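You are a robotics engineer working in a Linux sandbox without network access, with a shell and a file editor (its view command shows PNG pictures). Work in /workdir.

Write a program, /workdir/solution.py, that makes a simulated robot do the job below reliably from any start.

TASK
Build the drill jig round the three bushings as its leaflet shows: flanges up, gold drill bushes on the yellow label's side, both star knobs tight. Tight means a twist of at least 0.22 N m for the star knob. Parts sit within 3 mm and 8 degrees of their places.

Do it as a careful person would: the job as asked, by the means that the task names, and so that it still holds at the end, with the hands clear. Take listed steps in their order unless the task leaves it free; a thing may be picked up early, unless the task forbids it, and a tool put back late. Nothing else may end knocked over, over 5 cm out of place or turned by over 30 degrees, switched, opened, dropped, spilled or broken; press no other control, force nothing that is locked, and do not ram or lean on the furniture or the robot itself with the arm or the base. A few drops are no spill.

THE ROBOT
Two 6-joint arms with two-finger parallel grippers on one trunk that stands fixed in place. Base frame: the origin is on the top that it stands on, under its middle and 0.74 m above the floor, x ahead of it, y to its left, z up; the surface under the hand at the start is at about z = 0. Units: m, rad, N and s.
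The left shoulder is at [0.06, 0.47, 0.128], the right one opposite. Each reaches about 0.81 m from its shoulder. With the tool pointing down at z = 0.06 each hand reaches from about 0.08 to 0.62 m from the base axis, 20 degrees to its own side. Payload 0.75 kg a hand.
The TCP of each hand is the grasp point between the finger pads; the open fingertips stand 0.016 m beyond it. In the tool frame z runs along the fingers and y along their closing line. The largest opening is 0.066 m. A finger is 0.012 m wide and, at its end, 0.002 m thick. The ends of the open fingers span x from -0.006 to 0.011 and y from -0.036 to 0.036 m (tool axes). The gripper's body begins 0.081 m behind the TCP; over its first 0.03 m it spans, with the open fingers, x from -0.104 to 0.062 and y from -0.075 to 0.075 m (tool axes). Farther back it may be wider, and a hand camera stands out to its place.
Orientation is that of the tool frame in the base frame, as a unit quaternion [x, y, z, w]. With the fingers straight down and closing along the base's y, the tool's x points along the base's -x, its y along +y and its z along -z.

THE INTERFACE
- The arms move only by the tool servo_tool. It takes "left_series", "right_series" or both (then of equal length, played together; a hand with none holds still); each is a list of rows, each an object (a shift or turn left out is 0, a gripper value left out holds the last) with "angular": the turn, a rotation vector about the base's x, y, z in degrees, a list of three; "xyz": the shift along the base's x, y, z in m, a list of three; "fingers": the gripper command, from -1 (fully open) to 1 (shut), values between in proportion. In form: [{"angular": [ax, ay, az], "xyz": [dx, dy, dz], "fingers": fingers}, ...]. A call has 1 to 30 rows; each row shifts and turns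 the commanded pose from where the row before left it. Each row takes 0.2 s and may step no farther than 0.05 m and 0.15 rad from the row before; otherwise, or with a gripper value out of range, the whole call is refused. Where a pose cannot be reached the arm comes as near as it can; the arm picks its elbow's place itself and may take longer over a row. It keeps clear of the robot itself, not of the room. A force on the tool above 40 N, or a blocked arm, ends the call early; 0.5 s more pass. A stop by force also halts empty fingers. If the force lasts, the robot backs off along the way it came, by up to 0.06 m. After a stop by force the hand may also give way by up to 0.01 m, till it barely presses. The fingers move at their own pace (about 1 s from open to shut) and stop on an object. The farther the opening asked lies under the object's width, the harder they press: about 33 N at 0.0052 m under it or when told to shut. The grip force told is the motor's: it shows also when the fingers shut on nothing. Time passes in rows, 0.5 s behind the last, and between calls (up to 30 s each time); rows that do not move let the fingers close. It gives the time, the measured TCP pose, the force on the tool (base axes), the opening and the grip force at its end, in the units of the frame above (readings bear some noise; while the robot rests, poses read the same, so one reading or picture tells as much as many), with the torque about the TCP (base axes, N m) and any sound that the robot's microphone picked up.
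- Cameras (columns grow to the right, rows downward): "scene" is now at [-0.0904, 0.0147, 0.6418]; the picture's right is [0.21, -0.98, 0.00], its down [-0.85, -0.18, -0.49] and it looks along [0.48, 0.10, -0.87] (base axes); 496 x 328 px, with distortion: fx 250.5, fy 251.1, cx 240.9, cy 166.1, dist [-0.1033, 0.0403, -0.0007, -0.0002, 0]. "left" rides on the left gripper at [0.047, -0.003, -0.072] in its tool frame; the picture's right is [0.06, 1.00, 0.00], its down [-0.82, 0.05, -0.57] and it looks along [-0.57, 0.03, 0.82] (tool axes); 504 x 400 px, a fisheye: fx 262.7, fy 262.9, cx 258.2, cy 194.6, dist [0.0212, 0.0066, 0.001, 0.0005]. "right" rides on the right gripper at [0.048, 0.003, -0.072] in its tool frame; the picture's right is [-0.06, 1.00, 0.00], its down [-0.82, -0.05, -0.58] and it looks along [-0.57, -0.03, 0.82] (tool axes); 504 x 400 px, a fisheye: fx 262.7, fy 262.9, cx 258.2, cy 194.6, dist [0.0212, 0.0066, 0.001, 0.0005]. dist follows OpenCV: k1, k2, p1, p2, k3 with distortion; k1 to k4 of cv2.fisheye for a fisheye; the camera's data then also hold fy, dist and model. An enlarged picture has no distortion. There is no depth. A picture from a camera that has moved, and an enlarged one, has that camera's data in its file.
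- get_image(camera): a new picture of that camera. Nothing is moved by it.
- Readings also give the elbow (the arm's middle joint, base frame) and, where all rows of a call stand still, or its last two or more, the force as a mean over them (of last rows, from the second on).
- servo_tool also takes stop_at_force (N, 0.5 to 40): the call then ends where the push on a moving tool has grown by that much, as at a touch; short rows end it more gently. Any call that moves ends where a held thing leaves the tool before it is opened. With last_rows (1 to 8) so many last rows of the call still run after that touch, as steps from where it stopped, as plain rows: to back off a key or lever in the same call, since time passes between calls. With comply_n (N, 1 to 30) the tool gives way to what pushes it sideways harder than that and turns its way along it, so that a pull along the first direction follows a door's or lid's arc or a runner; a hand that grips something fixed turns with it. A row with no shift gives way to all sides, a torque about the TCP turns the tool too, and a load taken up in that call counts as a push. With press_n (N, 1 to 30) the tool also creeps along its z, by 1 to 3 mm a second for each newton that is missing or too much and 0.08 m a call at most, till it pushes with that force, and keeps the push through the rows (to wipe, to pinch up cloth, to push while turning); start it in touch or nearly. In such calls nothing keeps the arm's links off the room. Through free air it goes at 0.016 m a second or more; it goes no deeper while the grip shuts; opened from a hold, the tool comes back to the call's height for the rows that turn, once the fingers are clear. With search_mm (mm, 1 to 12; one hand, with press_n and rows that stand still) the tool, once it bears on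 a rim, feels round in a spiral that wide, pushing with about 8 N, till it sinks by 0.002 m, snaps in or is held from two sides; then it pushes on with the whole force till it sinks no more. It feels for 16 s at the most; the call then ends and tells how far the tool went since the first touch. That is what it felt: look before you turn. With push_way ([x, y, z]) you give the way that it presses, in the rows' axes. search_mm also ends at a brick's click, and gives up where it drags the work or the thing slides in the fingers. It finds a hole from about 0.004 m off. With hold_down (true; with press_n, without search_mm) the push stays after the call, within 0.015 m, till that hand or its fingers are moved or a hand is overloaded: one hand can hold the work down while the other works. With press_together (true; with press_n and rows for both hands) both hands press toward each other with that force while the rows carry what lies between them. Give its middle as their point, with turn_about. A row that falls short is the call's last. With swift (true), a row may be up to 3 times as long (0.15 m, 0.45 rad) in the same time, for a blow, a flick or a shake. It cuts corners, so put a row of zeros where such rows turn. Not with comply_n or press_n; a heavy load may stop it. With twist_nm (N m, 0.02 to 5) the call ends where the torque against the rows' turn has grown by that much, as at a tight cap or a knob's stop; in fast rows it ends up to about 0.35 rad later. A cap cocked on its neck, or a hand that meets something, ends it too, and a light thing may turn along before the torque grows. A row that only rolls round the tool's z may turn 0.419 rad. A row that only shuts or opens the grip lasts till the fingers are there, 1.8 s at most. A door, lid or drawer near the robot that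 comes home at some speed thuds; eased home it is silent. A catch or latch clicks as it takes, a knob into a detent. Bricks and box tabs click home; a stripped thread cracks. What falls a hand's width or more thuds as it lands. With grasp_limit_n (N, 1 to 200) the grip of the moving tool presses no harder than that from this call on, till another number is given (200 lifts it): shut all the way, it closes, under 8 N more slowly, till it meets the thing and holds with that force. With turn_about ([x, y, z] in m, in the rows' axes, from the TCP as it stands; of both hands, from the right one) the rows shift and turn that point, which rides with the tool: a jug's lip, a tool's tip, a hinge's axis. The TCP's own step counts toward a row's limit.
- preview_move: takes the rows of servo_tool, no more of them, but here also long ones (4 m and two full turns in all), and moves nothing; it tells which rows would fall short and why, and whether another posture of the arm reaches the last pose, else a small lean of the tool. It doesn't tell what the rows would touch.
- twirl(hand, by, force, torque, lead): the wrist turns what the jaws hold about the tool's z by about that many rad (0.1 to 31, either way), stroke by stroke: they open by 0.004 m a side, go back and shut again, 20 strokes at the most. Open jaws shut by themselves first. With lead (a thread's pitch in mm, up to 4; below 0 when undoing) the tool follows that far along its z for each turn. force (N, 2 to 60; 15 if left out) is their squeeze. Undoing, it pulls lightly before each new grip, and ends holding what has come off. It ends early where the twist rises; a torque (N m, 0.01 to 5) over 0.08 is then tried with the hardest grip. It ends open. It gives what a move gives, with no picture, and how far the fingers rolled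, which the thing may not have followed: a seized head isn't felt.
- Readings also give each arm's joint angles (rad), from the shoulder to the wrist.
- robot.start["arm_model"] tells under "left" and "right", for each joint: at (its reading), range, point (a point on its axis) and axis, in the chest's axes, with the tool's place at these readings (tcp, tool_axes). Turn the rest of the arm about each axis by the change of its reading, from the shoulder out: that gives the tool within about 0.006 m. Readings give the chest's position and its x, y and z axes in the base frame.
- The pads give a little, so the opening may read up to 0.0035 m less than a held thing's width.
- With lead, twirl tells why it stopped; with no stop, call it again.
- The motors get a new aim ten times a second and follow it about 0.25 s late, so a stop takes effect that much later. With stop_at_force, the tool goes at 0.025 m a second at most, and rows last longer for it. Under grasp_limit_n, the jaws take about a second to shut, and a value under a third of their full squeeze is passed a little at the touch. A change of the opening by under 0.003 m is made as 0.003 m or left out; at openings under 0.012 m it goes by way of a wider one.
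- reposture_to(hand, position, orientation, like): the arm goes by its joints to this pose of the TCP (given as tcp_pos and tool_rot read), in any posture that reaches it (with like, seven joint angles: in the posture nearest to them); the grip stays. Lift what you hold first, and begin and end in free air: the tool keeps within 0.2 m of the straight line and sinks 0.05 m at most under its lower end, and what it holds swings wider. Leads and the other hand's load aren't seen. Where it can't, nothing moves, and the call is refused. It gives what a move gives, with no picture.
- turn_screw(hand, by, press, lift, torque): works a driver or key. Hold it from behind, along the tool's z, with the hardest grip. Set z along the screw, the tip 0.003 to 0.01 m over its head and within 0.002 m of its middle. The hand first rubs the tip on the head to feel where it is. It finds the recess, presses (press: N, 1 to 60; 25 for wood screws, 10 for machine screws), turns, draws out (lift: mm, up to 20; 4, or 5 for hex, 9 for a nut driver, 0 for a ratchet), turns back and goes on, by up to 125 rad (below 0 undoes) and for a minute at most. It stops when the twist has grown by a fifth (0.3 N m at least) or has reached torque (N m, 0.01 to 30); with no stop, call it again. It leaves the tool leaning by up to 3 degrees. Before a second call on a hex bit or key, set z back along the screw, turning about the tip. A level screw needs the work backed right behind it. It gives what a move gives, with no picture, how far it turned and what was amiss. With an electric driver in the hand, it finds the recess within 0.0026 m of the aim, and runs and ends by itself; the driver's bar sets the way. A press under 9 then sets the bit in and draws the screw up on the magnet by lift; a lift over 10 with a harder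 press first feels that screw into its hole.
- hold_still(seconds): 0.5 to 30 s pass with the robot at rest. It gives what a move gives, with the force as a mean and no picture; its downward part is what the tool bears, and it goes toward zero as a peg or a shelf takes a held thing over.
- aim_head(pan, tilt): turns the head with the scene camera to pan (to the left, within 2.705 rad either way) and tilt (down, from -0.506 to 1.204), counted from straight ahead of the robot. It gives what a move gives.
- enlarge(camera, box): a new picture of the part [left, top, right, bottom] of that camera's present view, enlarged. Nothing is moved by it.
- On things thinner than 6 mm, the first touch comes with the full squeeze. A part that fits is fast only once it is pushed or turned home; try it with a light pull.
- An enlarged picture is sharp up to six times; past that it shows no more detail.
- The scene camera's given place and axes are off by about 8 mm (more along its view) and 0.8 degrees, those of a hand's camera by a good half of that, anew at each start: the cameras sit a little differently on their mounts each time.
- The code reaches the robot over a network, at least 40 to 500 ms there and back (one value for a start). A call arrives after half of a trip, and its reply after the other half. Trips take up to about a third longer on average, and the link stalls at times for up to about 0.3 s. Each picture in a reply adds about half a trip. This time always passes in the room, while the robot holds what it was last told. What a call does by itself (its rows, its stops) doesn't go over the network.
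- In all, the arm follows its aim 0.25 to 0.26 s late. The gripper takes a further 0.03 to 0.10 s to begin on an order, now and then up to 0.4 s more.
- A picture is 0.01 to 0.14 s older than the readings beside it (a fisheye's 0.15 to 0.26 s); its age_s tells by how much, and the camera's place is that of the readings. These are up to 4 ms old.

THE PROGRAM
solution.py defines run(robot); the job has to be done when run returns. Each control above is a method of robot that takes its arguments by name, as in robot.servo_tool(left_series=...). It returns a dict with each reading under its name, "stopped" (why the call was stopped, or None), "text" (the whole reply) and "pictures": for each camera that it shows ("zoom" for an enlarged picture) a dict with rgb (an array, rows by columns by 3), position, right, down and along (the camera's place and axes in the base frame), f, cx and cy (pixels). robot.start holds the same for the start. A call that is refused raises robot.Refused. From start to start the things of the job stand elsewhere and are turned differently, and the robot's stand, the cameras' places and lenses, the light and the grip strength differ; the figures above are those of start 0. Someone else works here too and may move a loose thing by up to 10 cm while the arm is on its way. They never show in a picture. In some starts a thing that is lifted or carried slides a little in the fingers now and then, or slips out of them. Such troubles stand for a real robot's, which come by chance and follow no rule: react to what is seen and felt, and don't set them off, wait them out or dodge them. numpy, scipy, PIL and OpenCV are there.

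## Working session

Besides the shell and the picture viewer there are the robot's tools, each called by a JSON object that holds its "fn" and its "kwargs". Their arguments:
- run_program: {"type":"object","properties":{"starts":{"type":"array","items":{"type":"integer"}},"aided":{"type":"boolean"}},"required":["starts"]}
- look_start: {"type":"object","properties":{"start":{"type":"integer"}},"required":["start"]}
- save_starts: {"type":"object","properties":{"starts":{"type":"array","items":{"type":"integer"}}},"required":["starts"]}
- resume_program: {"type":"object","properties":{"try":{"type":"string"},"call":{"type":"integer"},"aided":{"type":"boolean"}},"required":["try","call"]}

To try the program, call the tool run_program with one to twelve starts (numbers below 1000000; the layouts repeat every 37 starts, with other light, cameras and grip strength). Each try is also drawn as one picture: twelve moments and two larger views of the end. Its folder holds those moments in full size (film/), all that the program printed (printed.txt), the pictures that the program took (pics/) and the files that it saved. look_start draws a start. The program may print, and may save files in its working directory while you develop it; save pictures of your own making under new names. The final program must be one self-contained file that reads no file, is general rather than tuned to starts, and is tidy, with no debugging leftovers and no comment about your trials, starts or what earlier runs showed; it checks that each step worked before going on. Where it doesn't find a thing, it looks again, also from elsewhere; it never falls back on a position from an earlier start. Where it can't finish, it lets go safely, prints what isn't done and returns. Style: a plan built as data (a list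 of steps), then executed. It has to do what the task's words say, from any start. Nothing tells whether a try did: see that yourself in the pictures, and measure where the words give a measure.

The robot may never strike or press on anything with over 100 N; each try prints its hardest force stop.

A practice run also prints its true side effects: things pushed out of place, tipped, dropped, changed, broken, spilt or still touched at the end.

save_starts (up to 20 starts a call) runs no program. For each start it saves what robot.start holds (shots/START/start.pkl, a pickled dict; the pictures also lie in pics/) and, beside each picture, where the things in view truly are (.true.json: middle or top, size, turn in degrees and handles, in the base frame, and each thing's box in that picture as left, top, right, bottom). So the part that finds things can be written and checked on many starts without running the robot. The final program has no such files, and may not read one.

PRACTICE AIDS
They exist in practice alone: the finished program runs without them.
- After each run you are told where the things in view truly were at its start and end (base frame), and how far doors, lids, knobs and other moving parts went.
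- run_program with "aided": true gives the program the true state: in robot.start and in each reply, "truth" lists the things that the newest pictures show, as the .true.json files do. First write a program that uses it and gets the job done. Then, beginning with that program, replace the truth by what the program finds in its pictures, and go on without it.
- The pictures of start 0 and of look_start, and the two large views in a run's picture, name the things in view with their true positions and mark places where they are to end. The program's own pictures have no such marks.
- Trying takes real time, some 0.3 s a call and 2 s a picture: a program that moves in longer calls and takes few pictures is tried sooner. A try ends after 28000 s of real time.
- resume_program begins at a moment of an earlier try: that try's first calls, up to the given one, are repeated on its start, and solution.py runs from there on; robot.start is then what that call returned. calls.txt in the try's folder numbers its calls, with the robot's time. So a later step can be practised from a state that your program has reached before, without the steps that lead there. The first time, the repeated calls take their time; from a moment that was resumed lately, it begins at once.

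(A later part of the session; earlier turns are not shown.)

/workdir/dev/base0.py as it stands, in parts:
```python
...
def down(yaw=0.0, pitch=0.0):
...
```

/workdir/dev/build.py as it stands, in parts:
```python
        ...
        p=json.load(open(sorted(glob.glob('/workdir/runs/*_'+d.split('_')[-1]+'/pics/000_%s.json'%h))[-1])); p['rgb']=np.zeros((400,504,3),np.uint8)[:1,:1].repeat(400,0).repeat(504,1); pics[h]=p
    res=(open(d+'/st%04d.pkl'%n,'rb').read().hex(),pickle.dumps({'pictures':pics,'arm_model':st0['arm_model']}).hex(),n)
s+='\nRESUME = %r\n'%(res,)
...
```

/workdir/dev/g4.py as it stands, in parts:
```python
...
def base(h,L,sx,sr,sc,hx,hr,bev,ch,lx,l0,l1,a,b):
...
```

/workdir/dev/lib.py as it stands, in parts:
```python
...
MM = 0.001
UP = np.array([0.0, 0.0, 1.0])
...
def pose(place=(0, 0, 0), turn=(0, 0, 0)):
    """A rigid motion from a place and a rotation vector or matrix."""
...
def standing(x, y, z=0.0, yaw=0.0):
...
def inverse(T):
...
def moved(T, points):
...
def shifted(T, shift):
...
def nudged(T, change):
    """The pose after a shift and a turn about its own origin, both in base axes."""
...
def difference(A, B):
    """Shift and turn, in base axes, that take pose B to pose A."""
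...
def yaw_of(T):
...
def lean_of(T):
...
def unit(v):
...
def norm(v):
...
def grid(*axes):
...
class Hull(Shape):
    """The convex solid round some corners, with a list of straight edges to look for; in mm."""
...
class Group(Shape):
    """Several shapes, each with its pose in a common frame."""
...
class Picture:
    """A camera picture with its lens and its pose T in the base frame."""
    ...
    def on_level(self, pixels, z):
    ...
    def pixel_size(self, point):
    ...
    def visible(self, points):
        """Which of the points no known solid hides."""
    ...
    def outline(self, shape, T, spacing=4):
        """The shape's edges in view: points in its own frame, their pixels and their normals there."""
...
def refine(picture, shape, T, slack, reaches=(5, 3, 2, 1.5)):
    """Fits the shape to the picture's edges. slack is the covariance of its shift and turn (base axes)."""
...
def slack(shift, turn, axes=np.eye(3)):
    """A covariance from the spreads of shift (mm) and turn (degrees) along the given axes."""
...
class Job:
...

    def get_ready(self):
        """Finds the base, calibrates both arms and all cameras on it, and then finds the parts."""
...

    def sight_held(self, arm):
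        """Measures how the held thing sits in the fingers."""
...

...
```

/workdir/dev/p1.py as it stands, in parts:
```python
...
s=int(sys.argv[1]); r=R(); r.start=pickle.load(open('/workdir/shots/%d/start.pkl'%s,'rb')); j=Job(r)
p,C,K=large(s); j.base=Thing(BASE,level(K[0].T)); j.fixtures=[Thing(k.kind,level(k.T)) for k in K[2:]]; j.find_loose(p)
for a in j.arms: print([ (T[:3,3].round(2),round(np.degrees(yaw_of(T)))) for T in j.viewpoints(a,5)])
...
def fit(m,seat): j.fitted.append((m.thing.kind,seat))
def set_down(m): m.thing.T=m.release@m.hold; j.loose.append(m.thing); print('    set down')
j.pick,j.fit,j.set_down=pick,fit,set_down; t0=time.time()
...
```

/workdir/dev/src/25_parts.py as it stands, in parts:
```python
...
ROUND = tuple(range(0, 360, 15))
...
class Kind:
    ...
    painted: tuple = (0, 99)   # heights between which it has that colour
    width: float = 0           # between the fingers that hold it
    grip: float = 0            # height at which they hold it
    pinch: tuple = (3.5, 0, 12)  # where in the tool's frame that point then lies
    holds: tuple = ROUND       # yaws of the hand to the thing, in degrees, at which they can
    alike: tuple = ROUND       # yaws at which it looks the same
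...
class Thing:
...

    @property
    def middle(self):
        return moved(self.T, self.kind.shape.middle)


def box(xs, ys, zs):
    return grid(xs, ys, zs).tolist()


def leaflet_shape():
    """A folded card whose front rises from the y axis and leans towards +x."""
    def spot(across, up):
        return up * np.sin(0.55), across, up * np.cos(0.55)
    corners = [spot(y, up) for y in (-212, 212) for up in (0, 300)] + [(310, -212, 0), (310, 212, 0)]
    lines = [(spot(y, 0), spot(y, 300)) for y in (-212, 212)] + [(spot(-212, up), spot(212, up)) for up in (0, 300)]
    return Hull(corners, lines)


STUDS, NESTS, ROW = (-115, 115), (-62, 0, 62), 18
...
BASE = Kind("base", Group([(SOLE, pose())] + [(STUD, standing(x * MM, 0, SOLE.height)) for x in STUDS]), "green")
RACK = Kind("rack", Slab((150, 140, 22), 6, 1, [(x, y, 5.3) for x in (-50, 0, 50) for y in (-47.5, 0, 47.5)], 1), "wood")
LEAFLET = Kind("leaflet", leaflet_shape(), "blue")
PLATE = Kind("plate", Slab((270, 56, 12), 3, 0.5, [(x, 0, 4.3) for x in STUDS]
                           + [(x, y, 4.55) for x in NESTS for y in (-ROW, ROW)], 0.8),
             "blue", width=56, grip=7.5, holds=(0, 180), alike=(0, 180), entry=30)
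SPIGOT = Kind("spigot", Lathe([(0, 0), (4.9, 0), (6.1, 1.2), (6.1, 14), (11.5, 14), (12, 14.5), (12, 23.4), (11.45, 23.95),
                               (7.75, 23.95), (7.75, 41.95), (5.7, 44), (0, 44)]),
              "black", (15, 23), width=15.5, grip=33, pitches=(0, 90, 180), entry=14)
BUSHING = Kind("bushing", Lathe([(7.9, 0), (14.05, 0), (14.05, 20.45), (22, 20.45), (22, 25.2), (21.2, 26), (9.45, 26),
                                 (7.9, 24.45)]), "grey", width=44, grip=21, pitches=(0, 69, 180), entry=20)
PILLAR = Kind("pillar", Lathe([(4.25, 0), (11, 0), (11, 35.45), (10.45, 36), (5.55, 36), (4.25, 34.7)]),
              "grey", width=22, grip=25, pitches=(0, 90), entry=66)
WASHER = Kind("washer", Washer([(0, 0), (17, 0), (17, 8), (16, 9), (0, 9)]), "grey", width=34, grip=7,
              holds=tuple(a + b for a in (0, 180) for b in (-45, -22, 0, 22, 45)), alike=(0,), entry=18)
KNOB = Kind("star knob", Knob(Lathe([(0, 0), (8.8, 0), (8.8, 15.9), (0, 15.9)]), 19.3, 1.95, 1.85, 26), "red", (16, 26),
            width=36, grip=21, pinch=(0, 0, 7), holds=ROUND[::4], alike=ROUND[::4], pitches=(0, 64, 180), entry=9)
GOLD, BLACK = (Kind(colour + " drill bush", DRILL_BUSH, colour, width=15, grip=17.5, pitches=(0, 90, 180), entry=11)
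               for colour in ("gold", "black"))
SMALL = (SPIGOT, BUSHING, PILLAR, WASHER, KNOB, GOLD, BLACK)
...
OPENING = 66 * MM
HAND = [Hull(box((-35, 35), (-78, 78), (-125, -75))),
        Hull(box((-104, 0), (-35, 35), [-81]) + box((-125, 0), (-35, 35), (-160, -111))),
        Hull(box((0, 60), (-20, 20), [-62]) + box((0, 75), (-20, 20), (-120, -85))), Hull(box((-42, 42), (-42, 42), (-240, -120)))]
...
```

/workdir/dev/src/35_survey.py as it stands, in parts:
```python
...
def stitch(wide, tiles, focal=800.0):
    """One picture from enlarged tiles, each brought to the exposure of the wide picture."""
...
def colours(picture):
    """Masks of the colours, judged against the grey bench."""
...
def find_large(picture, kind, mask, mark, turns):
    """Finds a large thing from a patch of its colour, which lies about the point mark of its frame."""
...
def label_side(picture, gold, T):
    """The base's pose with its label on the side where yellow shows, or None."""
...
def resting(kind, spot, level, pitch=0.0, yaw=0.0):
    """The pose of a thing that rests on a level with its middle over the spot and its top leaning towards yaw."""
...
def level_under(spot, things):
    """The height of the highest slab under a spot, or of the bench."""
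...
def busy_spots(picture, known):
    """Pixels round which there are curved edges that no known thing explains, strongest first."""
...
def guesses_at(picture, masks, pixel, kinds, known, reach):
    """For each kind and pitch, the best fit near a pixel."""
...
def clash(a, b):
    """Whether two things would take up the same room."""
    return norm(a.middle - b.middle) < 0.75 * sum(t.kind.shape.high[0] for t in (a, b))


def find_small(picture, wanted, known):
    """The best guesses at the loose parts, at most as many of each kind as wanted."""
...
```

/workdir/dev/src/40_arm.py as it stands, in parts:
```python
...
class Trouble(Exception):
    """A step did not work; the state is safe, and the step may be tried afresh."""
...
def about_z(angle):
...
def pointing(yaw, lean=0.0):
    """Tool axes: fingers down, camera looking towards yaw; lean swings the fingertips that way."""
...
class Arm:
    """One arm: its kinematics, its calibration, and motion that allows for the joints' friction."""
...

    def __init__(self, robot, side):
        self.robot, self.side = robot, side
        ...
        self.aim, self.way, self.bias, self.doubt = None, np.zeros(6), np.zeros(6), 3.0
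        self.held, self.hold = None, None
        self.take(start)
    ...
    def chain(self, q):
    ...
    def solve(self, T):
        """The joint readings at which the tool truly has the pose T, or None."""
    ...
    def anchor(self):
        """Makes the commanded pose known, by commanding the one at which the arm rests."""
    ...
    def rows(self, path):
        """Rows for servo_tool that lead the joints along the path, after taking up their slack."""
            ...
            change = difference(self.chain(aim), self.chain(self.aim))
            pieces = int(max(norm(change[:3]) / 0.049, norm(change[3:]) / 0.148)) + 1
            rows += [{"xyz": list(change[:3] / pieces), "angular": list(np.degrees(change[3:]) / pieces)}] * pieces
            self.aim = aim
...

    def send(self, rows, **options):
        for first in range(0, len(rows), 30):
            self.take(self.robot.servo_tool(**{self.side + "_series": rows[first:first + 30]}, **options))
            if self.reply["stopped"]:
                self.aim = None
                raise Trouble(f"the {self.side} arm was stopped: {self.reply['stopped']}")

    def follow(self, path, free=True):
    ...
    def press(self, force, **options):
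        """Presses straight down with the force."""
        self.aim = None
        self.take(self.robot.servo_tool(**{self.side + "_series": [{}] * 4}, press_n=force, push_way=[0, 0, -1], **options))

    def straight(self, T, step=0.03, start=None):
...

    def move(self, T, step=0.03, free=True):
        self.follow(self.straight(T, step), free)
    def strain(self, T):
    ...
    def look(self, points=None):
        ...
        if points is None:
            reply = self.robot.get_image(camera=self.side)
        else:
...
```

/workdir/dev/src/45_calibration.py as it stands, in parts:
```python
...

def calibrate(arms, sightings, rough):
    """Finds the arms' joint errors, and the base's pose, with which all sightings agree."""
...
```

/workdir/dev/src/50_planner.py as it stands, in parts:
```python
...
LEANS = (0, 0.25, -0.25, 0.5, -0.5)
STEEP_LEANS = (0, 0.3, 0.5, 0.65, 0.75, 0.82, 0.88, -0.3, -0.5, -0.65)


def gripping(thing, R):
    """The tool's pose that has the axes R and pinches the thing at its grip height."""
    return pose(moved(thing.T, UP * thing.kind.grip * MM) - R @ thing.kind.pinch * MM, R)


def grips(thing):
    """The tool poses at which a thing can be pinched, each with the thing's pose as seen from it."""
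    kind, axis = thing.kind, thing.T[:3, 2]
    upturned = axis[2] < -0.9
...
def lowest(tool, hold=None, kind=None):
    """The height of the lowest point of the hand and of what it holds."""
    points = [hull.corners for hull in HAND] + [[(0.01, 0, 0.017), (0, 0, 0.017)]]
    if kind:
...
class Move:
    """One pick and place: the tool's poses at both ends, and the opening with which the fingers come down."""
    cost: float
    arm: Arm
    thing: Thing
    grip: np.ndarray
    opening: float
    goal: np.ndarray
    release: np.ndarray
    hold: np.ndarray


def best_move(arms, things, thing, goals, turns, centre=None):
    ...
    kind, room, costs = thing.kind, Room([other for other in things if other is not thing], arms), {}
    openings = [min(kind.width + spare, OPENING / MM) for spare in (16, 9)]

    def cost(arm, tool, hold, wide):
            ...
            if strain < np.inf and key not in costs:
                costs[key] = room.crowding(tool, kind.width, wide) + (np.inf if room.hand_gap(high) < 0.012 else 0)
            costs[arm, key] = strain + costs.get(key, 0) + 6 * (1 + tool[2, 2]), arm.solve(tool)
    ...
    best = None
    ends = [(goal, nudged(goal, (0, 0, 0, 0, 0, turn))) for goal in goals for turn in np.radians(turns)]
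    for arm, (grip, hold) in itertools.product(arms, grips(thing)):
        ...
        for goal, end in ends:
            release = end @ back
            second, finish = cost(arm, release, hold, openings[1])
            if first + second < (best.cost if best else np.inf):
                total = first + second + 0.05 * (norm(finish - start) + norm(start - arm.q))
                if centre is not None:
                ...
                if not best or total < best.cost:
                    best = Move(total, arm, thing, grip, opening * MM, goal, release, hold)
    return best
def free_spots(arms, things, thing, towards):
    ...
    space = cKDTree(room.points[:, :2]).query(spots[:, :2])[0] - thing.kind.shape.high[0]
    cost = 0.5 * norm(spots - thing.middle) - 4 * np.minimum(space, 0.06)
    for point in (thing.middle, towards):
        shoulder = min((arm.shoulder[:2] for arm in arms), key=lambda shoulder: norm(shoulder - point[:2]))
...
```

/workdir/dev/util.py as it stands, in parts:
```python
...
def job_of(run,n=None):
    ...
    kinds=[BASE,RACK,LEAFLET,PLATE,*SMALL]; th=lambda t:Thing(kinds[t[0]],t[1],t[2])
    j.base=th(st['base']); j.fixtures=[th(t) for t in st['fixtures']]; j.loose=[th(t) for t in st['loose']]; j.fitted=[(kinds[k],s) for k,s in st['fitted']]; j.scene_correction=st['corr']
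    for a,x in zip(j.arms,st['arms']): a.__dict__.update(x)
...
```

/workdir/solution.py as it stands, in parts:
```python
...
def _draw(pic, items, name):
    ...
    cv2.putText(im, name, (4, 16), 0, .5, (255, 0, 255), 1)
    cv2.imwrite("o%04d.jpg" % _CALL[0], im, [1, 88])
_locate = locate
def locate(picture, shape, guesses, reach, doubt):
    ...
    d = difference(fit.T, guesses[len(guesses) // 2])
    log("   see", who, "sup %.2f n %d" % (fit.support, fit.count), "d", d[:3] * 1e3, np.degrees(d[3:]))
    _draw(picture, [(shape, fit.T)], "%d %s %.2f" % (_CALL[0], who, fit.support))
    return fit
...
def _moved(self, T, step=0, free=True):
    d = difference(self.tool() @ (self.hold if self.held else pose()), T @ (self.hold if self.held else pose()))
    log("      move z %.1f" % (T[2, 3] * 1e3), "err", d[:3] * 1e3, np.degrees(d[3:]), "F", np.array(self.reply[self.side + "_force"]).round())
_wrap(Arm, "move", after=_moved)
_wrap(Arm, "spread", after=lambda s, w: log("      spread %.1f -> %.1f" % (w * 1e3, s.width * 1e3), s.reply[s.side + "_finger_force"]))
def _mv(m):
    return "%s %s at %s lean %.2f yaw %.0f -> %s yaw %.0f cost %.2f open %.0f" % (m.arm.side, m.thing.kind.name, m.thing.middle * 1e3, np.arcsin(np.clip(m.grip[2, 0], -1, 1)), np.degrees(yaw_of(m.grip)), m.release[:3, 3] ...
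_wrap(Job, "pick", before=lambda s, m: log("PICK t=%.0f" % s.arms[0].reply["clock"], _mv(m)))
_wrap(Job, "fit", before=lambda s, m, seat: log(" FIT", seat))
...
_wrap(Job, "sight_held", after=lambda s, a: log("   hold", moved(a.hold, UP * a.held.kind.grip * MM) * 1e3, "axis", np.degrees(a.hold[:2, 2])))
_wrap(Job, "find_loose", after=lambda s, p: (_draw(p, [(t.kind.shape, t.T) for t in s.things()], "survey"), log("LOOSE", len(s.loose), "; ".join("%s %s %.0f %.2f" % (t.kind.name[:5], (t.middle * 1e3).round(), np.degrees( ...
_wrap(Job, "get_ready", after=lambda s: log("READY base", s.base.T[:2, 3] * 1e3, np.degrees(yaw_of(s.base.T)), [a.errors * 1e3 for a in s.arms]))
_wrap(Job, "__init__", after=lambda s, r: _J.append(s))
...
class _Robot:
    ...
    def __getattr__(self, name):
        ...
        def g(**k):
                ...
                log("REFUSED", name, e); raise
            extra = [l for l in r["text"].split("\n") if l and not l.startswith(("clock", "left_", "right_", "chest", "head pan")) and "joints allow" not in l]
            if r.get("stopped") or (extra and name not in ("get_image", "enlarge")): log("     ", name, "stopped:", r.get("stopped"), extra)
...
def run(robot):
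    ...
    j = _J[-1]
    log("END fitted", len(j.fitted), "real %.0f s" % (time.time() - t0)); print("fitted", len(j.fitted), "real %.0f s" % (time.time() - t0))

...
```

```bash
cd /workdir/dev; rm -f extra.py; python3 - <<'E'
p='src/25_parts.py'; s=open(p).read()
s=s.replace('''    width: float = 0           # between the fingers that hold it
    grip: float = 0            # height at which they hold it
''','''    width: float = 0           # between the fingers that hold it
    grip: float = 0            # height at which they hold it
    upturned: tuple = ()       # that width and height when it stands on its head
''')
s=s.replace('''    @property
    def middle(self):
        return moved(self.T, self.kind.shape.middle)
''','''    @property
    def middle(self):
        return moved(self.T, self.kind.shape.middle)

    @property
    def upright(self):
        return lean_of(self.T) < 0.3

    @property
    def waist(self):
        """Its width (mm) between the fingers, and the point of its own frame at which they hold it."""
        width, height = lean_of(self.T) > 2.7 and self.kind.upturned or (self.kind.width, self.kind.grip)
        return width, UP * height * MM

    @property
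    def surroundings(self):
        return self.middle + (self.kind.shape.high[0] + 0.012) * grid((-1, 1), (-1, 1), (-0.5, 0.5))
''')
s=s.replace('''"black", (15, 23), width=15.5, grip=33, pitches''','''"black", (15, 23), width=15.5, grip=33, upturned=(12.2, 7), pitches''')
s=s.replace('''"grey", width=44, grip=21, pitches''','''"grey", width=44, grip=21, upturned=(28.1, 9),
               pitches''')
s=s.replace('''width=36, grip=21, pinch=(0, 0, 7), holds=ROUND[::4], alike=ROUND[::4], pitches''','''width=37, grip=21, upturned=(17.6, 6), pinch=(0, 0, 7), holds=ROUND[::4], alike=ROUND[::4],
            pitches''')
s=s.replace('''width=15, grip=17.5, pitches=(0, 90, 180), entry=11)
               for colour''','''width=15, grip=17.5, upturned=(15, 14),
                    pitches=(0, 90, 180), entry=11) for colour''')
open(p,'w').write(s)

p='src/35_survey.py'; s=open(p).read()
a=s.index("def find_small(")
s=s[:a]+'''def find_small(picture, kinds, known, centre, reach):
    """Guesses at the small parts that lie within reach (in x and y) of a centre and are not known yet."""
    masks, guesses = colours(picture), []
    for pixel in busy_spots(picture, known):
        spot = picture.on_level(pixel, 0.012)
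        explained = any(t.score > 0.6 and norm(picture.pixels(t.middle) - pixel) * picture.pixel_size(spot)
                        < t.kind.shape.high[0] for t in guesses + known)
        if not explained and (np.abs(spot[:2] - centre[:2]) < reach).all() and on_bench(spot) and picture.visible(spot[None])[0]:
            guesses += guesses_at(picture, masks, pixel, kinds, known, 0.014)
    return guesses


def on_bench(spot):
    return -0.1 < spot[0] < 0.64 and abs(spot[1]) < 0.63


def likeliest(guesses, wanted):
    """The best of the guesses, at most as many of each kind as wanted."""
    found = []
    for guess in sorted(guesses, key=lambda t: -t.score * t.kind.width ** 0.15):
        if (guess.score > 0.4 and sum(t.kind is guess.kind for t in found) < wanted[guess.kind]
                and not any(clash(guess, t) for t in found)):
            found.append(guess)
    return found
'''
open(p,'w').write(s)

p='src/40_arm.py'; s=open(p).read()
s=s.replace('''            pieces = int(max(norm(change[:3]) / 0.049, norm(change[3:]) / 0.148)) + 1
''','''            only_rolls = np.abs(aim - self.aim)[:5].max() < 1e-9
            if only_rolls:
                change[3:] = self.chain(aim)[:3, 2] * self.sign * (aim - self.aim)[5]
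            pieces = int(max(norm(change[:3]) / 0.049, norm(change[3:]) / (0.4 if only_rolls else 0.148))) + 1
''')
s=s.replace('''    def send(self, rows, **options):
        for first in range(0, len(rows), 30):
            self.take(self.robot.servo_tool(**{self.side + "_series": rows[first:first + 30]}, **options))
            if self.reply["stopped"]:
                self.aim = None
                raise Trouble(f"the {self.side} arm was stopped: {self.reply['stopped']}")
''','''    def play(self, rows, **options):
        """Sends one call's rows and tells whether they ran to their end."""
        self.take(self.robot.servo_tool(**{self.side + "_series": rows}, **options))
        if self.reply["stopped"]:
            self.aim = None
        return not self.reply["stopped"]

    def send(self, rows):
        for first in range(0, len(rows), 30):
            if not self.play(rows[first:first + 30]):
                raise Trouble(f"the {self.side} arm was {self.reply['stopped']}")
''')
s=s.replace('''        self.take(self.robot.servo_tool(**{self.side + "_series": [{}] * 4}, press_n=force, push_way=[0, 0, -1], **options))
''','''        self.play([{}] * 4, press_n=force, push_way=[0, 0, -1], **options)

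    @property
    def roll(self):
        """How far the hand is turned on its wrist, clockwise as seen from behind."""
        return self.sign * self.q[5]

    def twist(self, angle, step=0.148, **options):
        """Turns the hand clockwise on its wrist, and tells whether it went all the way."""
        if self.aim is None:
            self.anchor()
        count = int(abs(angle) / step) + 1
        row = {"angular": list(np.degrees(self.chain(self.aim)[:3, 2] * angle / count))}
        self.aim[5], self.way[5] = self.aim[5] + self.sign * angle, np.sign(self.sign * angle)
        return self.play([row] * count, **options)

    def torque(self):
        """The clockwise twist that the hand exerts when it points down."""
        return self.reply[self.side + "_ft_torque"][2]
''')
s=s.replace("self.held, self.hold = None, None","self.held, self.hold, self.waist = None, None, None")
s=s.replace("        self.held, self.hold, self.waist = None, None, None","        self.held, self.hold = None, None")
open(p,'w').write(s)

p='src/50_planner.py'; s=open(p).read()
a=s.index("def gripping("); b=s.index("def grips(")
s=s[:a]+'''def gripping(thing, R):
    """The tool's pose that has the axes R and pinches the thing at its waist, with the fingertips off the ground."""
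    tool = pose(moved(thing.T, thing.waist[1]) - R @ thing.kind.pinch * MM, R)
    ground = moved(thing.T, thing.kind.shape.cloud)[:, 2].min()
    return shifted(tool, UP * max(ground + 0.8 * MM - moved(tool, TIPS)[:, 2].min(), 0))


'''+s[b:]
s=s.replace("""[[(0.01, 0, 0.017), (0, 0, 0.017)]]""","[TIPS]")
s=s.replace('''STEEP_LEANS = (0, 0.3, 0.5, 0.65, 0.75, 0.82, 0.88, -0.3, -0.5, -0.65)
''','''STEEP_LEANS = (0, 0.3, 0.5, 0.65, 0.75, 0.82, 0.88, -0.3, -0.5, -0.65, -0.72)
EASY = 2.5                          # a move that costs less than this is made as it is
TIPS = np.array([(9.5, 0, 16.9), (-0.5, 0, 16.9)]) * MM
''')
s=s.replace('''    """One pick and place: the tool's poses at both ends, and the opening with which the fingers come down."""
    cost: float
    arm: Arm
    thing: Thing
    grip: np.ndarray
    opening: float
    goal: np.ndarray
    release: np.ndarray
    hold: np.ndarray
''','''    """One pick and place: the tool's pose and the fingers' opening at the pick, and the thing's pose at the end."""
    cost: float
    arm: Arm
    thing: Thing
    grip: np.ndarray
    opening: float
    goal: np.ndarray
    end: np.ndarray
''')
s=s.replace('''    openings = [min(kind.width + spare, OPENING / MM) for spare in (16, 9)]
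''','''    width = thing.waist[0]
    openings = [min(width + spare, OPENING / MM) for spare in (16, 9)]
''')
s=s.replace("room.crowding(tool, kind.width, wide)","room.crowding(tool, width, wide)")
s=s.replace("(goal, nudged(goal, (0, 0, 0, 0, 0, turn)))","(goal, goal @ standing(0, 0, 0, turn))")
s=s.replace("best = Move(total, arm, thing, grip, opening * MM, goal, release, hold)","best = Move(total, arm, thing, grip, opening * MM, goal, end)")
s=s.replace("""            release = end @ back
""","""            release = end @ back
            if release[2, 2] > -0.55:
                continue
""")
s+='''

def route(arms, things, thing, goals, centre):
    """The first move of the easiest way to one of the goals, or to any free place if there are none."""
    kind, others = thing.kind, [other for other in things if other is not thing]
    direct = best_move(arms, things, thing, goals, kind.alike, centre) if thing.upright else None
    if direct and direct.cost < EASY or kind is PLATE:
        return direct
    limit = direct.cost - 0.7 if direct else np.inf
    spots = free_spots(arms, things, thing, goals[0][:3, 3] if goals else thing.middle)
    for spot in spots[:3 if direct else None] if lean_of(thing.T) < 2.7 else ():
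        there = Thing(kind, standing(*spot))
        first = best_move(arms, things, thing, [there.T], ROUND)
        if first and first.cost < limit:
            second = best_move(arms, others, there, goals, kind.alike, centre) if goals else first
            if second and second.cost < limit:
                return first
    if thing.upright:
        return direct
    pitch = np.radians(kind.pitches[1] if lean_of(thing.T) < 2.7 else 90)
    for spot, yaw in itertools.product(spots[:4], np.radians(ROUND[::3])):
        there = Thing(kind, resting(kind, spot, 0, pitch, yaw))
        first = best_move(arms, things, thing, [there.T], (0, 180))
        if first and best_move(arms, others, there, [standing(*spot)], ROUND):
            return first
    return None


def clearing(arms, things, loose, thing, goals, centre):
    """A move that takes away a loose neighbour which keeps the hands from the thing, or None."""
    near = [other for other in loose if other is not thing and other.kind is not PLATE
            and norm(other.middle - thing.middle) < 0.1]
    if near and route(arms, [t for t in things if t not in near], thing, goals, centre):
        for other in sorted(near, key=lambda other: norm(other.middle - thing.middle)):
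            move = route(arms, things, other, [], centre)
            if move:
                return move
    return None
'''
s=s.replace('''    cost = 0.5 * norm(spots - thing.middle) - 4 * np.minimum(space, 0.06)
''','''    away = norm(spots - thing.middle)
    cost = 0.5 * away - 4 * np.minimum(space, 0.06) + (away < 0.1) * thing.upright
''')
open(p,'w').write(s)
E
cat > src/60_job.py <<'E'


# ---------------------------------------------------------------- the plan

@dataclass(frozen=True)
class Step:
    """A skill of Job, applied to parts of one kind and their seats: x, y, z (mm) and yaw (degrees) on the base."""
    skill: str
    kind: Kind
    seats: tuple


KNOB_SEATS = tuple((x, 0, 81, 0) for x in STUDS)
PLAN = [
    Step("fit", SPIGOT, tuple((x, 0, 10, 0) for x in NESTS)),
    Step("fit", BUSHING, tuple((x, 0, 34, 0) for x in NESTS)),
    Step("fit", PILLAR, tuple((x, 0, 24, 0) for x in STUDS)),
    Step("fit", PLATE, ((0, 0, 60, 0),)),
    Step("fit", WASHER, tuple((x, 0, 72, -90) for x in STUDS)),
    Step("fit", KNOB, KNOB_SEATS),
    Step("tighten", KNOB, KNOB_SEATS),
    Step("fit", GOLD, tuple((x, -ROW, 61, 0) for x in NESTS)),
    Step("fit", BLACK, tuple((x, ROW, 61, 0) for x in NESTS)),
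]
LEAD = 1.25 * MM / (2 * np.pi)   # how far a knob sinks for each rad
STROKE = 4 * np.pi / 3           # four lobes
TIGHT = 0.4                      # N m as read, which includes the wrist's friction
PATIENCE = 14                    # attempts that one step may take


def seat_pose(seat):
    return standing(*np.array(seat[:3]) * MM, np.radians(seat[3]))


def level(T, z=0.0):
    return standing(*T[:2, 3], z, yaw_of(T))


def turned(T, angles, heights=(0,)):
    return [nudged(T, (0, 0, z * MM, 0, 0, np.radians(angle))) for z in heights for angle in angles]


# ---------------------------------------------------------------- the bench

class Bench:
    """What is known of the things on the bench, and the ways of getting about and looking at them."""

    def __init__(self, robot):
        self.robot = robot
        self.arms = [Arm(robot, side) for side in ("left", "right")]
        self.scene_correction = pose()
        self.base = None
        self.fixtures, self.loose, self.refuted = [], [], []
        self.fitted = {}    # (kind, seat): pose on the base

    def things(self):
        fitted = [Thing(kind, self.base.T @ T) for (kind, _), T in self.fitted.items()]
        return [self.base] + self.fixtures + self.loose + fitted

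    def jig(self):
        return Group([(BASE.shape, pose())] + [(kind.shape, T) for (kind, _), T in self.fitted.items()])

    def wanted(self):
        return {step.kind: sum((step.kind, seat) not in self.fitted for seat in step.seats) for step in PLAN}

    def travel(self, arm, T):
        """Lifts the hand, crosses the bench clear of everything tall, and ends over T or at it."""
        load = (arm.hold, arm.held.kind) if arm.held else ()
        path = arm.rise(CRUISE - lowest(arm.tool(), *load))
        end = arm.solve(cruising(T, *load))
        if end is None:
            raise Trouble("a pose lies out of reach")
        room = Room(self.fixtures, self.arms)
        hulls = HAND + [member[0] for member in arm.fingers().members]
        if arm.held:
            hulls.append(Hull(moved(arm.hold, arm.held.kind.shape.bounds) / MM))
        routes = [[end]]
        for x, y, z in ((0.28, 0.2, 0.18), (0.22, 0.12, 0.25), (0.3, 0.35, 0.25)):
            via = arm.solve(pose((x, np.sign(arm.shoulder[1]) * y, z), pointing(0)))
            routes.append([np.r_[via[:5], (path[-1][5] + end[5]) / 2], end])
        ways = []
        for stops in routes:
            way = [q for a, b in zip([path[-1]] + stops, stops) for q in arm.swing(a, b)]
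            ways.append((min(room.gap(arm.tool(q), hulls, 0.25) for q in way[::2]), way))
            if ways[-1][0] > 0.02:
                break
        arm.follow(path + max(ways, key=lambda way: way[0])[1])

    def park(self, *arms):
        for arm in arms:
            T = pose((0.33, arm.shoulder[1], 0.26), pointing(0))
            if norm(difference(arm.tool(), T)[:3]) > 0.03:
                self.travel(arm, T)

    def visit(self, arm, T):
        """Parks the other arm and brings this one to T."""
        self.park(*(other for other in self.arms if other is not arm))
        self.travel(arm, T)
        if norm(difference(arm.tool(), T)[:3]) > 0.008:
            arm.move(T)

    def viewpoints(self, arm, targets, distances):
        """Poses, high over the bench, from which the hand's camera looks at one of the targets."""
        room, poses = Room(self.things(), self.arms), []
        for yaw, lean, target, distance in itertools.product(np.radians(ROUND[::2]), (-0.35, 0, 0.25), targets, distances):
            R = pointing(yaw, lean)
            tool = pose(target - R @ moved(arm.mount, UP * distance), R)
            if lowest(tool) > CRUISE and arm.strain(tool) < 0.5 and room.hand_gap(tool) >= 0.03:
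                poses.append(tool)
        return poses

    def look_at(self, target, distances, away=None):
        """Brings a hand's camera to look down at a point, from the side that faces away. Gives the arm, or None."""
        options = [(arm, tool) for arm in self.arms for tool in self.viewpoints(arm, [target], distances)]
        if not options:
            return None

        def cost(option):
            arm, tool = option
            view = (tool @ arm.mount)[:3, 2]
            return view[2] + 0.3 * norm(tool[:3, 3] - arm.tool()[:3, 3]) + (0 if away is None else unit(view[:2]) @ away[:2])

        arm, tool = min(options, key=cost)
        self.visit(arm, tool)
        return arm

    def overview(self):
        """The scene camera's picture of the bench, and a sharper one stitched from enlargements."""
        def take(data):
            picture = Picture(data)
            picture.T = self.scene_correction @ picture.told
            return picture

        self.park(*self.arms)
        wide = take(self.robot.get_image(camera="scene")["pictures"]["scene"])
        pixels = np.clip(wide.pixels(grid(np.linspace(-0.09, 0.66, 6), np.linspace(-0.62, 0.62, 6), [0])), 0, wide.size)
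        xs, ys = (np.linspace(a, b, n + 1) for a, b, n in zip(pixels.min(0), pixels.max(0), (4, 2)))
        tiles = []
        for (left, right), (top, bottom) in itertools.product(zip(xs, xs[1:]), zip(ys, ys[1:])):
            corners = np.clip([left - 3, top - 3, right + 3, bottom + 3], 0, np.tile(wide.size, 2))
            tiles.append(take(self.robot.enlarge(camera="scene", box=[int(v) for v in corners])["pictures"]["zoom"]))
        return wide, stitch(wide, tiles)

    def find_base(self):
        """Finds the base and its label with the scene camera, turning the head if need be."""
        for pan, tilt in ((0, 1.1), (0.15, 1.0), (-0.15, 1.2)):
            self.robot.aim_head(pan=pan, tilt=tilt)
            wide, sharp = self.overview()
            masks = colours(sharp)
            fit = find_large(sharp, BASE, masks["green"], (0, 0, 0.015), (0,))
            T = label_side(sharp, masks["gold"], fit.T)
            if fit.support > 0.45 and T is not None:
                return wide, sharp, refine(sharp, BASE.shape, T, slack((5, 5, 6), (1, 1, 1)))
        raise Trouble("the base was not found")

    def find_fixtures(self, wide, sharp):
        fits = {LEAFLET: find_large(wide, LEAFLET, colours(wide)["blue"], (0.027, -0.103, 0.044), (np.pi / 2, -np.pi / 2)),
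                RACK: find_large(sharp, RACK, colours(sharp)["wood"], (0, 0, 0.015), (0, np.pi / 2))}
        found = [Thing(kind, level(fit.T)) for kind, fit in fits.items() if fit.support > 0.5]
        self.fixtures = found + [old for old in self.fixtures if all(old.kind is not new.kind for new in found)]

    def guesses_in(self, picture, known, centre, reach):
        """Guesses at the loose parts in a picture, other than the known ones."""
        wanted, plates = self.wanted(), []
        picture.blockers += robot_solids(self.arms) + [(t.kind.shape, t.T) for t in self.fixtures if t.kind is LEAFLET]
        if wanted[PLATE] and all(thing.kind is not PLATE for thing in known):
            fit = find_large(picture, PLATE, colours(picture)["blue"], (0, 0, 0.01), (0,))
            flat = fit.T[2, 3] < 0.008 and lean_of(fit.T) < 0.06
            plates = [Thing(PLATE, level(fit.T) if flat else fit.T, fit.support)] * bool(fit.support > 0.55)
        return plates + find_small(picture, [kind for kind in SMALL if wanted[kind]], known + plates, centre, reach)

    def find_loose(self, sharp):
        """Finds the loose parts in the scene's picture, and looks with the hands for those that it leaves in doubt."""
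        self.loose, wanted = [], self.wanted()
        guesses = [guess for guess in self.guesses_in(sharp, self.things(), np.zeros(2), np.inf)
                   if not any(guess.kind is old.kind and norm(guess.middle - old.middle) < 0.008
                              and abs(lean_of(guess.T) - lean_of(old.T)) < 0.5 for old in self.refuted)]
        targets = list(grid((0.08, 0.28, 0.48), (-0.45, -0.15, 0.15, 0.45), [0.012]))
        while True:
            self.loose = likeliest(guesses, wanted)
            doubtful = [thing for thing in self.loose if thing.score < 0.52]
            if not targets or len(self.loose) - len(doubtful) == sum(wanted.values()):
                return
            hints = np.array([thing.middle for thing in doubtful + self.refuted[-1:]] or [self.base.T[:3, 3]])
            target = targets.pop(int(np.argmin([norm(hints - target).min() for target in targets])))
            arm = self.look_at(target, (0.25, 0.3, 0.35))
            if arm:
                known = [thing for thing in self.things() if thing not in doubtful]
                guesses += self.guesses_in(arm.look(), known, target, np.array([0.2, 0.2]))

    def calibrate_arms(self):
        """Calibrates the hands' cameras on the fingers, and the arms on widely differing views of the base."""
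        sightings, rough = [], self.base.T
        for arm in self.arms:
            poses = self.viewpoints(arm, moved(rough, [(-0.05, 0, 0.02), (0.05, 0, 0.02)]), (0.25, 0.3))
            mounted, count = False, 0
            for tool in varied(arm, poses, 5, 3):
                self.visit(arm, tool)
                picture = arm.look()
                mounted = mounted or fit_mount(arm, picture)
                guesses = turned(self.base.T, np.linspace(-5, 5, 7), (-12, 0, 12))
                fit = locate(picture, BASE.shape, guesses, 0.045, slack((10, 10, 10), (2, 2, 2)))
                if mounted and fit.support > 0.5:
                    sightings.append(sighting(arm, fit))
                    self.base.T, count = calibrate(self.arms, sightings, rough), count + 1
                if count == 5:
                    break
            if count < 3:
                raise Trouble(f"the {arm.side} hand's camera did not find the base")

    def get_ready(self):
        """Finds the base, calibrates both arms and all cameras on it, and then finds the parts."""
        for arm in self.arms:
            arm.spread(OPENING)
        wide, sharp, seen = self.find_base()
        self.base = Thing(BASE, level(seen.T))
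        self.find_fixtures(wide, sharp)
        self.calibrate_arms()
        self.scene_correction = scene_correction(sharp, seen, self.base.T) @ self.scene_correction
        wide.T = sharp.T = self.scene_correction @ wide.told
        self.find_fixtures(wide, sharp)
        self.find_loose(sharp)

    def survey(self):
        """Finds everything afresh."""
        wide, sharp = self.overview()
        doubt = slack((4, 4, 3), (0.5, 0.5, 2))
        here = locate(sharp, self.jig(), [self.base.T], 0.008, doubt)
        anywhere = locate(sharp, self.jig(), turned(self.base.T, range(-45, 46, 3)), 0.12, doubt)
        if anywhere.support > here.support + 0.15:
            self.base.T = level(anywhere.T)
        self.find_fixtures(wide, sharp)
        self.find_loose(sharp)

    def sight_jig(self, arm, reach):
        """Where the hand's camera sees the jig."""
        picture = arm.look()
        if arm.held:
            picture.blockers.append((arm.held.kind.shape, arm.tool() @ arm.hold))
        guesses = turned(self.base.T, np.linspace(-1.8, 1.8, 5) if reach > 0.01 else [0])
        fit = locate(picture, self.jig(), guesses, reach, slack((3, 3, 2), (0.4, 0.4, 1)))
        if fit.support < 0.35:
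            raise Trouble("the jig is not where it was")
        self.base.T = level(fit.T)
        return fit.T

    def sight_held(self, arm):
        """Measures how the held thing sits in the fingers, and tells whether it was seen there."""
        kind, T = arm.held.kind, arm.tool() @ arm.hold
        shape = kind.shape
        picture = arm.look(None if kind is PLATE else moved(T, shape.middle + 1.3 * (shape.bounds - shape.middle)))
        tool, pinch = arm.tool(), pose(np.array(kind.pinch) * MM)

        def best(tilts, depths, reach, doubt):
            guesses = [tool @ pinch @ pose(UP * z * MM, (0, np.radians(tilt), 0)) @ inverse(pinch) @ arm.hold
                       for tilt in tilts for z in depths]
            return locate(picture, shape, guesses, reach, slack((2, 0.5, 2), (1, doubt, 2), tool))

        fit = best([0], (-3, 0, 3), 0.005, 2)
        if fit.support < 0.48:
            slid = best(range(-30, 31, 6), (-6, -2, 2, 6), 0.009, 4)
            fit = slid if slid.support > fit.support + 0.04 else fit
        if fit.support > 0.3:
            arm.hold = inverse(tool) @ fit.T
        return fit.support > 0.3

    def sight_seat(self, arm, kind, seat):
        """The pose, on the base, of the part that the hand's camera sees at a seat, and how well it fits."""
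        known = self.fitted.pop((kind, seat), None)
        try:
            shape, place = kind.shape, seat_pose(seat)
            picture = arm.look()
            both = Group([(self.jig(), pose())] + [(shape, place if known is None else known)] * (kind is not KNOB))
            picture.blockers += [(shape, self.base.T @ shifted(place, UP * z * MM)) for z in (0, 9) if kind is KNOB]
            jig = locate(picture, both, [self.base.T], 0.01, slack((3, 3, 2), (0.4, 0.4, 1))).T
            if kind is not PLATE:
                picture = arm.look(Thing(kind, jig @ place).surroundings)
            picture.blockers.append((self.jig(), jig))
        finally:
            if known is not None:
                self.fitted[kind, seat] = known
        guesses = turned(jig @ place, range(0, 60, 10), (0, 4, 8)) if kind is KNOB else [jig @ place]
        fit = locate(picture, shape, guesses, 0.004, slack((1, 1, 2 if kind is KNOB else 1), (0.3, 0.3, 3)))
        return jig, Thing(kind, inverse(jig) @ fit.T, fit.support)


# ---------------------------------------------------------------- the job

class Job(Bench):
    """The skills that carry out the plan."""

    def __init__(self, robot):
        super().__init__(robot)
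        self.tight = set()

    def open_seats(self, step):
        done = self.fitted if step.skill == "fit" else self.tight
        return [seat for seat in step.seats if (step.kind, seat) not in done]

    def pick(self, move):
        """Looks at the thing from close by, pinches it and lifts it a little."""
        arm, thing, kind = move.arm, move.thing, move.thing.kind
        width, waist = thing.waist
        arm.spread(max(move.opening, 0.05))
        self.visit(arm, move.grip @ pose(-UP * (0.06 if kind is not PLATE else 0.09)))
        picture = arm.look(None if kind is PLATE else thing.surroundings)
        turns = [0] if kind.alike is ROUND and abs(thing.T[2, 2]) > 0.9 else [-10, -5, 0, 5, 10]
        fit = locate(picture, kind.shape, turned(thing.T, turns, (-4, 2)), 0.018, slack((4, 4, 2), (0.4, 0.4, 4)))
        if fit.support < 0.4:
            self.refuted.append(thing)
            raise Trouble(f"the {kind.name} is not where it was")
        turn = about_z(difference(fit.T, thing.T)[5] * (len(turns) > 1))
        thing.T = pose(fit.T[:3, 3], turn @ thing.T[:3, :3])
        grip = gripping(thing, turn @ move.grip[:3, :3])
        if abs(arm.width - move.opening) > 0.004:
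            arm.spread(move.opening)
        arm.move(grip @ pose(-UP * 0.025))
        arm.move(grip, 0.01)
        for _ in range(2):
            error = norm(difference(arm.tool(), grip)[:3])
            if error > 7 * MM:
                raise Trouble(f"the fingers met something at the {kind.name}")
            if error > 1.8 * MM:
                arm.move(grip)
        thing.T = facing(thing, arm.tool())
        hold = inverse(arm.tool()) @ thing.T
        arm.spread(0)
        if abs(arm.width - (width - 1) * MM) > 4.5 * MM:
            raise Trouble(f"the fingers missed the {kind.name}")
        arm.held, arm.hold = thing, shifted(hold, [0, -moved(hold, waist)[1], 0])
        self.loose.remove(thing)
        arm.doubt += 3 * (kind is PLATE)
        arm.move(shifted(arm.tool(), UP * 0.025), 0.012)

    def let_go(self, arm, lift=0.03):
        arm.spread(min(arm.width + 0.012, OPENING))
        arm.held, arm.doubt = None, arm.doubt + 1
        arm.move(shifted(arm.tool(), UP * 0.02), 0.008)
        arm.follow(arm.rise(lift - 0.02))

    def set_down(self, arm, T):
        """Puts the held thing down on the bench, in the pose T."""
        thing = arm.held
        self.travel(arm, T @ inverse(arm.hold))
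        planned = arm.hold
        self.sight_held(arm)
        tool = T @ inverse(arm.hold)
        if arm.strain(tool) == np.inf or min(moved(tool, hull.corners)[:, 2].min() for hull in HAND) < 0.005:
            tool = shifted(T @ inverse(planned), T[:3, 3] - (T @ inverse(planned) @ arm.hold)[:3, 3])
        arm.move(shifted(tool, UP * 0.02))
        arm.move(shifted(tool, UP * 0.007), 0.008)
        for depth in (2, 6, 10):
            arm.move(shifted(tool, -UP * depth * MM), 0.003, free=False)
            if arm.tool()[2, 3] - tool[2, 3] > (2.5 - depth) * MM:
                break
        thing.T = shifted(T, (arm.tool() @ arm.hold - T)[:3, 3] * [1, 1, 0])
        self.loose.append(thing)
        self.let_go(arm)

    def insert(self, arm, place):
        """Lowers the held part into its place on the base, and tells whether it went home."""
        kind = arm.held.kind
        entry, jig = kind.entry * MM, self.base.T

        def at(height, offset=(0, 0)):
            return jig @ shifted(place, (*offset, height)) @ inverse(arm.hold)

        def position():
            return (inverse(jig) @ arm.tool() @ arm.hold)[:3, 3] - place[:3, 3]

        side = np.sign(jig[:3, 1] @ (arm.shoulder - jig[:3, 3]))
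        self.travel(arm, at(entry + 0.02, (0, 0.065 * side * (kind is PLATE))))
        jig = self.sight_jig(arm, 0.025)
        if not self.sight_held(arm):
            raise Trouble(f"the {kind.name} was not seen in the fingers")
        arm.move(at(entry + 0.02))
        if kind is not PLATE:
            jig = self.sight_jig(arm, 0.005)
        if kind is KNOB:
            place = place @ standing(0, 0, 0, round((arm.roll + STROKE / 2) / (np.pi / 3)) * np.pi / 3)
            arm.follow(arm.swing(arm.q, arm.solve(at(entry + 0.02))))
        for height in (12, 7, 3, 9, 5, 2.5):
            arm.move(at(entry + height * MM), 0.01)
            if height < 4 and norm(position()[:2]) < 1.5 * MM:
                break
        arm.move(at(entry - (0.005 if kind is KNOB else 0.008)), 0.003, free=False)
        if kind is KNOB:
            return arm.twist(STROKE, twist_nm=0.15)
        if position()[2] > entry - 0.004:
            arm.press(10, search_mm=5)
        if position()[2] > entry - 0.004:
            return False
        if position()[2] > 0.002:
            offset = np.clip(position()[:2], -0.003, 0.003) / 2 if kind is not WASHER else place[:2, 0] * MM
            arm.move(at(-0.003, offset), 0.006, free=False)
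        if position()[2] > 0.003:
            arm.press(12)
        return position()[2] < 0.004

    def check_seat(self, arm, kind, seat):
        """Looks whether a part sits in its seat, and takes note of it."""
        jig, seen = self.sight_seat(arm, kind, seat)
        error = difference(seen.T, seat_pose(seat))
        if seen.score < 0.4:
            return False
        self.loose = [thing for thing in self.loose if thing.kind is not kind or not clash(thing, Thing(kind, jig @ seen.T))]
        if norm(error[:2]) < 2.5 * MM and (kind is KNOB or error[2] < 3 * MM) and (kind is not WASHER or abs(error[5]) < 0.1):
            self.fitted[kind, seat] = seen.T if kind is KNOB else seat_pose(seat)
        else:
            self.loose.append(Thing(kind, jig @ seen.T))
        return True

    def fit(self, step):
        """Makes the next move that the step's parts need: into a seat, or out of the way."""
        kind, centre = step.kind, self.base.T[:3, 3]
        goals = {seat: self.base.T @ seat_pose(seat) for seat in self.open_seats(step)}
        parts = sorted((thing for thing in self.loose if thing.kind is kind), key=lambda t: (not t.upright, -t.score))
        if not parts:
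            raise Trouble(f"no {kind.name} was found")
        riders = [t for t in self.loose if kind is PLATE and t.kind is not PLATE and t.middle[2] > parts[0].middle[2]
                  and level_under(t.middle, parts) > 0]
        move = self.next_move(riders, [], centre) if riders else self.next_move(parts, list(goals.values()), centre)
        self.pick(move)
        seat = next((seat for seat, goal in goals.items() if goal is move.goal), None)
        if seat is None:
            return self.set_down(move.arm, move.end)
        for _ in range(3):
            if self.insert(move.arm, seat_pose(seat) @ inverse(move.goal) @ move.end):
                self.let_go(move.arm, 0.055)
                if not self.check_seat(move.arm, kind, seat):
                    raise Trouble(f"the {kind.name} was not seen in its seat")
                return
        raise Trouble(f"the {kind.name} did not go home")

    def next_move(self, parts, goals, centre):
        for part in parts:
            move = route(self.arms, self.things(), part, goals, centre)
            if move:
                return move
        for part in parts:
            move = clearing(self.arms, self.things(), self.loose, part, goals, centre)
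            if move:
                return move
        raise Trouble(f"no {parts[0].kind.name} can be reached")

    def tighten(self, step):
        """Turns a knob down its stud, stroke by stroke, till it is tight."""
        seat = self.open_seats(step)[0]
        knob, centre = Thing(KNOB, self.base.T @ self.fitted[KNOB, seat]), self.base.T[:3, 3]
        options = [(arm, gripping(knob, pointing(yaw))) for arm in self.arms for yaw in np.radians(ROUND)]
        arm, tool = min(options, key=lambda o: o[0].strain(o[1]) + 10 * o[1][:2, 0] @ (centre[:2] - knob.T[:2, 3]))
        arm.spread(0.056)
        self.visit(arm, shifted(tool, UP * 0.055))
        jig, seen = self.sight_seat(arm, KNOB, seat)
        if seen.score < 0.4:
            del self.fitted[KNOB, seat]
            raise Trouble("the star knob is not on its stud")
        knob.T = level(jig @ seen.T, (jig @ seen.T)[2, 3])
        to_go = (seen.T[2, 3] - seat[2] * MM) / LEAD
        for _ in range(18):
            grips = [gripping(knob, pointing(yaw_of(knob.T) + turn)) for turn in np.radians(KNOB.holds)]
            grip = min(grips, key=lambda T: abs(arm.sign * arm.solve(T)[5] + STROKE / 2))
            arm.wind_back(grip)
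            arm.spread(0)
            if abs(arm.width - KNOB.width * MM) > 4 * MM:
                raise Trouble("the fingers missed the star knob")
            before = arm.roll
            free = arm.twist(STROKE, 0.4 if to_go > STROKE + 8 else 0.148, twist_nm=0.15)
            tight = not free and self.pull_tight(arm)
            angle = arm.roll - before
            knob.T, to_go = knob.T @ standing(0, 0, -LEAD * angle * (to_go > 0), -angle), to_go - angle
            if tight:
                break
            arm.spread(0.049)
        self.let_go(arm, 0.055)
        self.visit(arm, shifted(tool, UP * 0.05))
        _, seen = self.sight_seat(arm, KNOB, seat)
        self.fitted[KNOB, seat] = seen.T
        if not tight or seen.T[2, 3] - seat[2] * MM > 4 * MM:
            raise Trouble("the star knob did not come tight on its washer")
        self.tight.add((KNOB, seat))

    def pull_tight(self, arm):
        """Turns on in small steps, and tells whether the twist has reached its mark."""
        step = 0.03
        for _ in range(14):
            if arm.roll > 2.85 or not arm.twist(step):
                return False
            if arm.torque() > TIGHT:
                return True
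            step = np.clip(0.7 * (TIGHT - arm.torque()), 0.03, 0.1)
        return False

    def empty_hands(self):
        """Puts back what the hands still hold, opens them and lifts them."""
        for arm in self.arms:
            if arm.held:
                arm.play([{"fingers": 1}])
                if arm.width > 0.005:
                    self.set_down(arm, arm.held.T)
                arm.held = None
            if lowest(arm.tool()) < CRUISE - 0.01:
                arm.spread(min(arm.width + 0.012, OPENING))
                arm.follow(arm.rise(CRUISE - lowest(arm.tool())))
            arm.spread(OPENING)

    def recover(self, step):
        """Gets back to a known state: hands empty, everything found afresh, the step's open seats looked at."""
        self.empty_hands()
        self.survey()
        if step.skill == "fit" and len([t for t in self.loose if t.kind is step.kind and not level_under(t.middle, [self.base])]) < len(self.open_seats(step)):
            for seat in self.open_seats(step):
                arm = self.look_at(moved(self.base.T, seat_pose(seat)[:3, 3] + UP * 0.01), (0.16, 0.2, 0.24))
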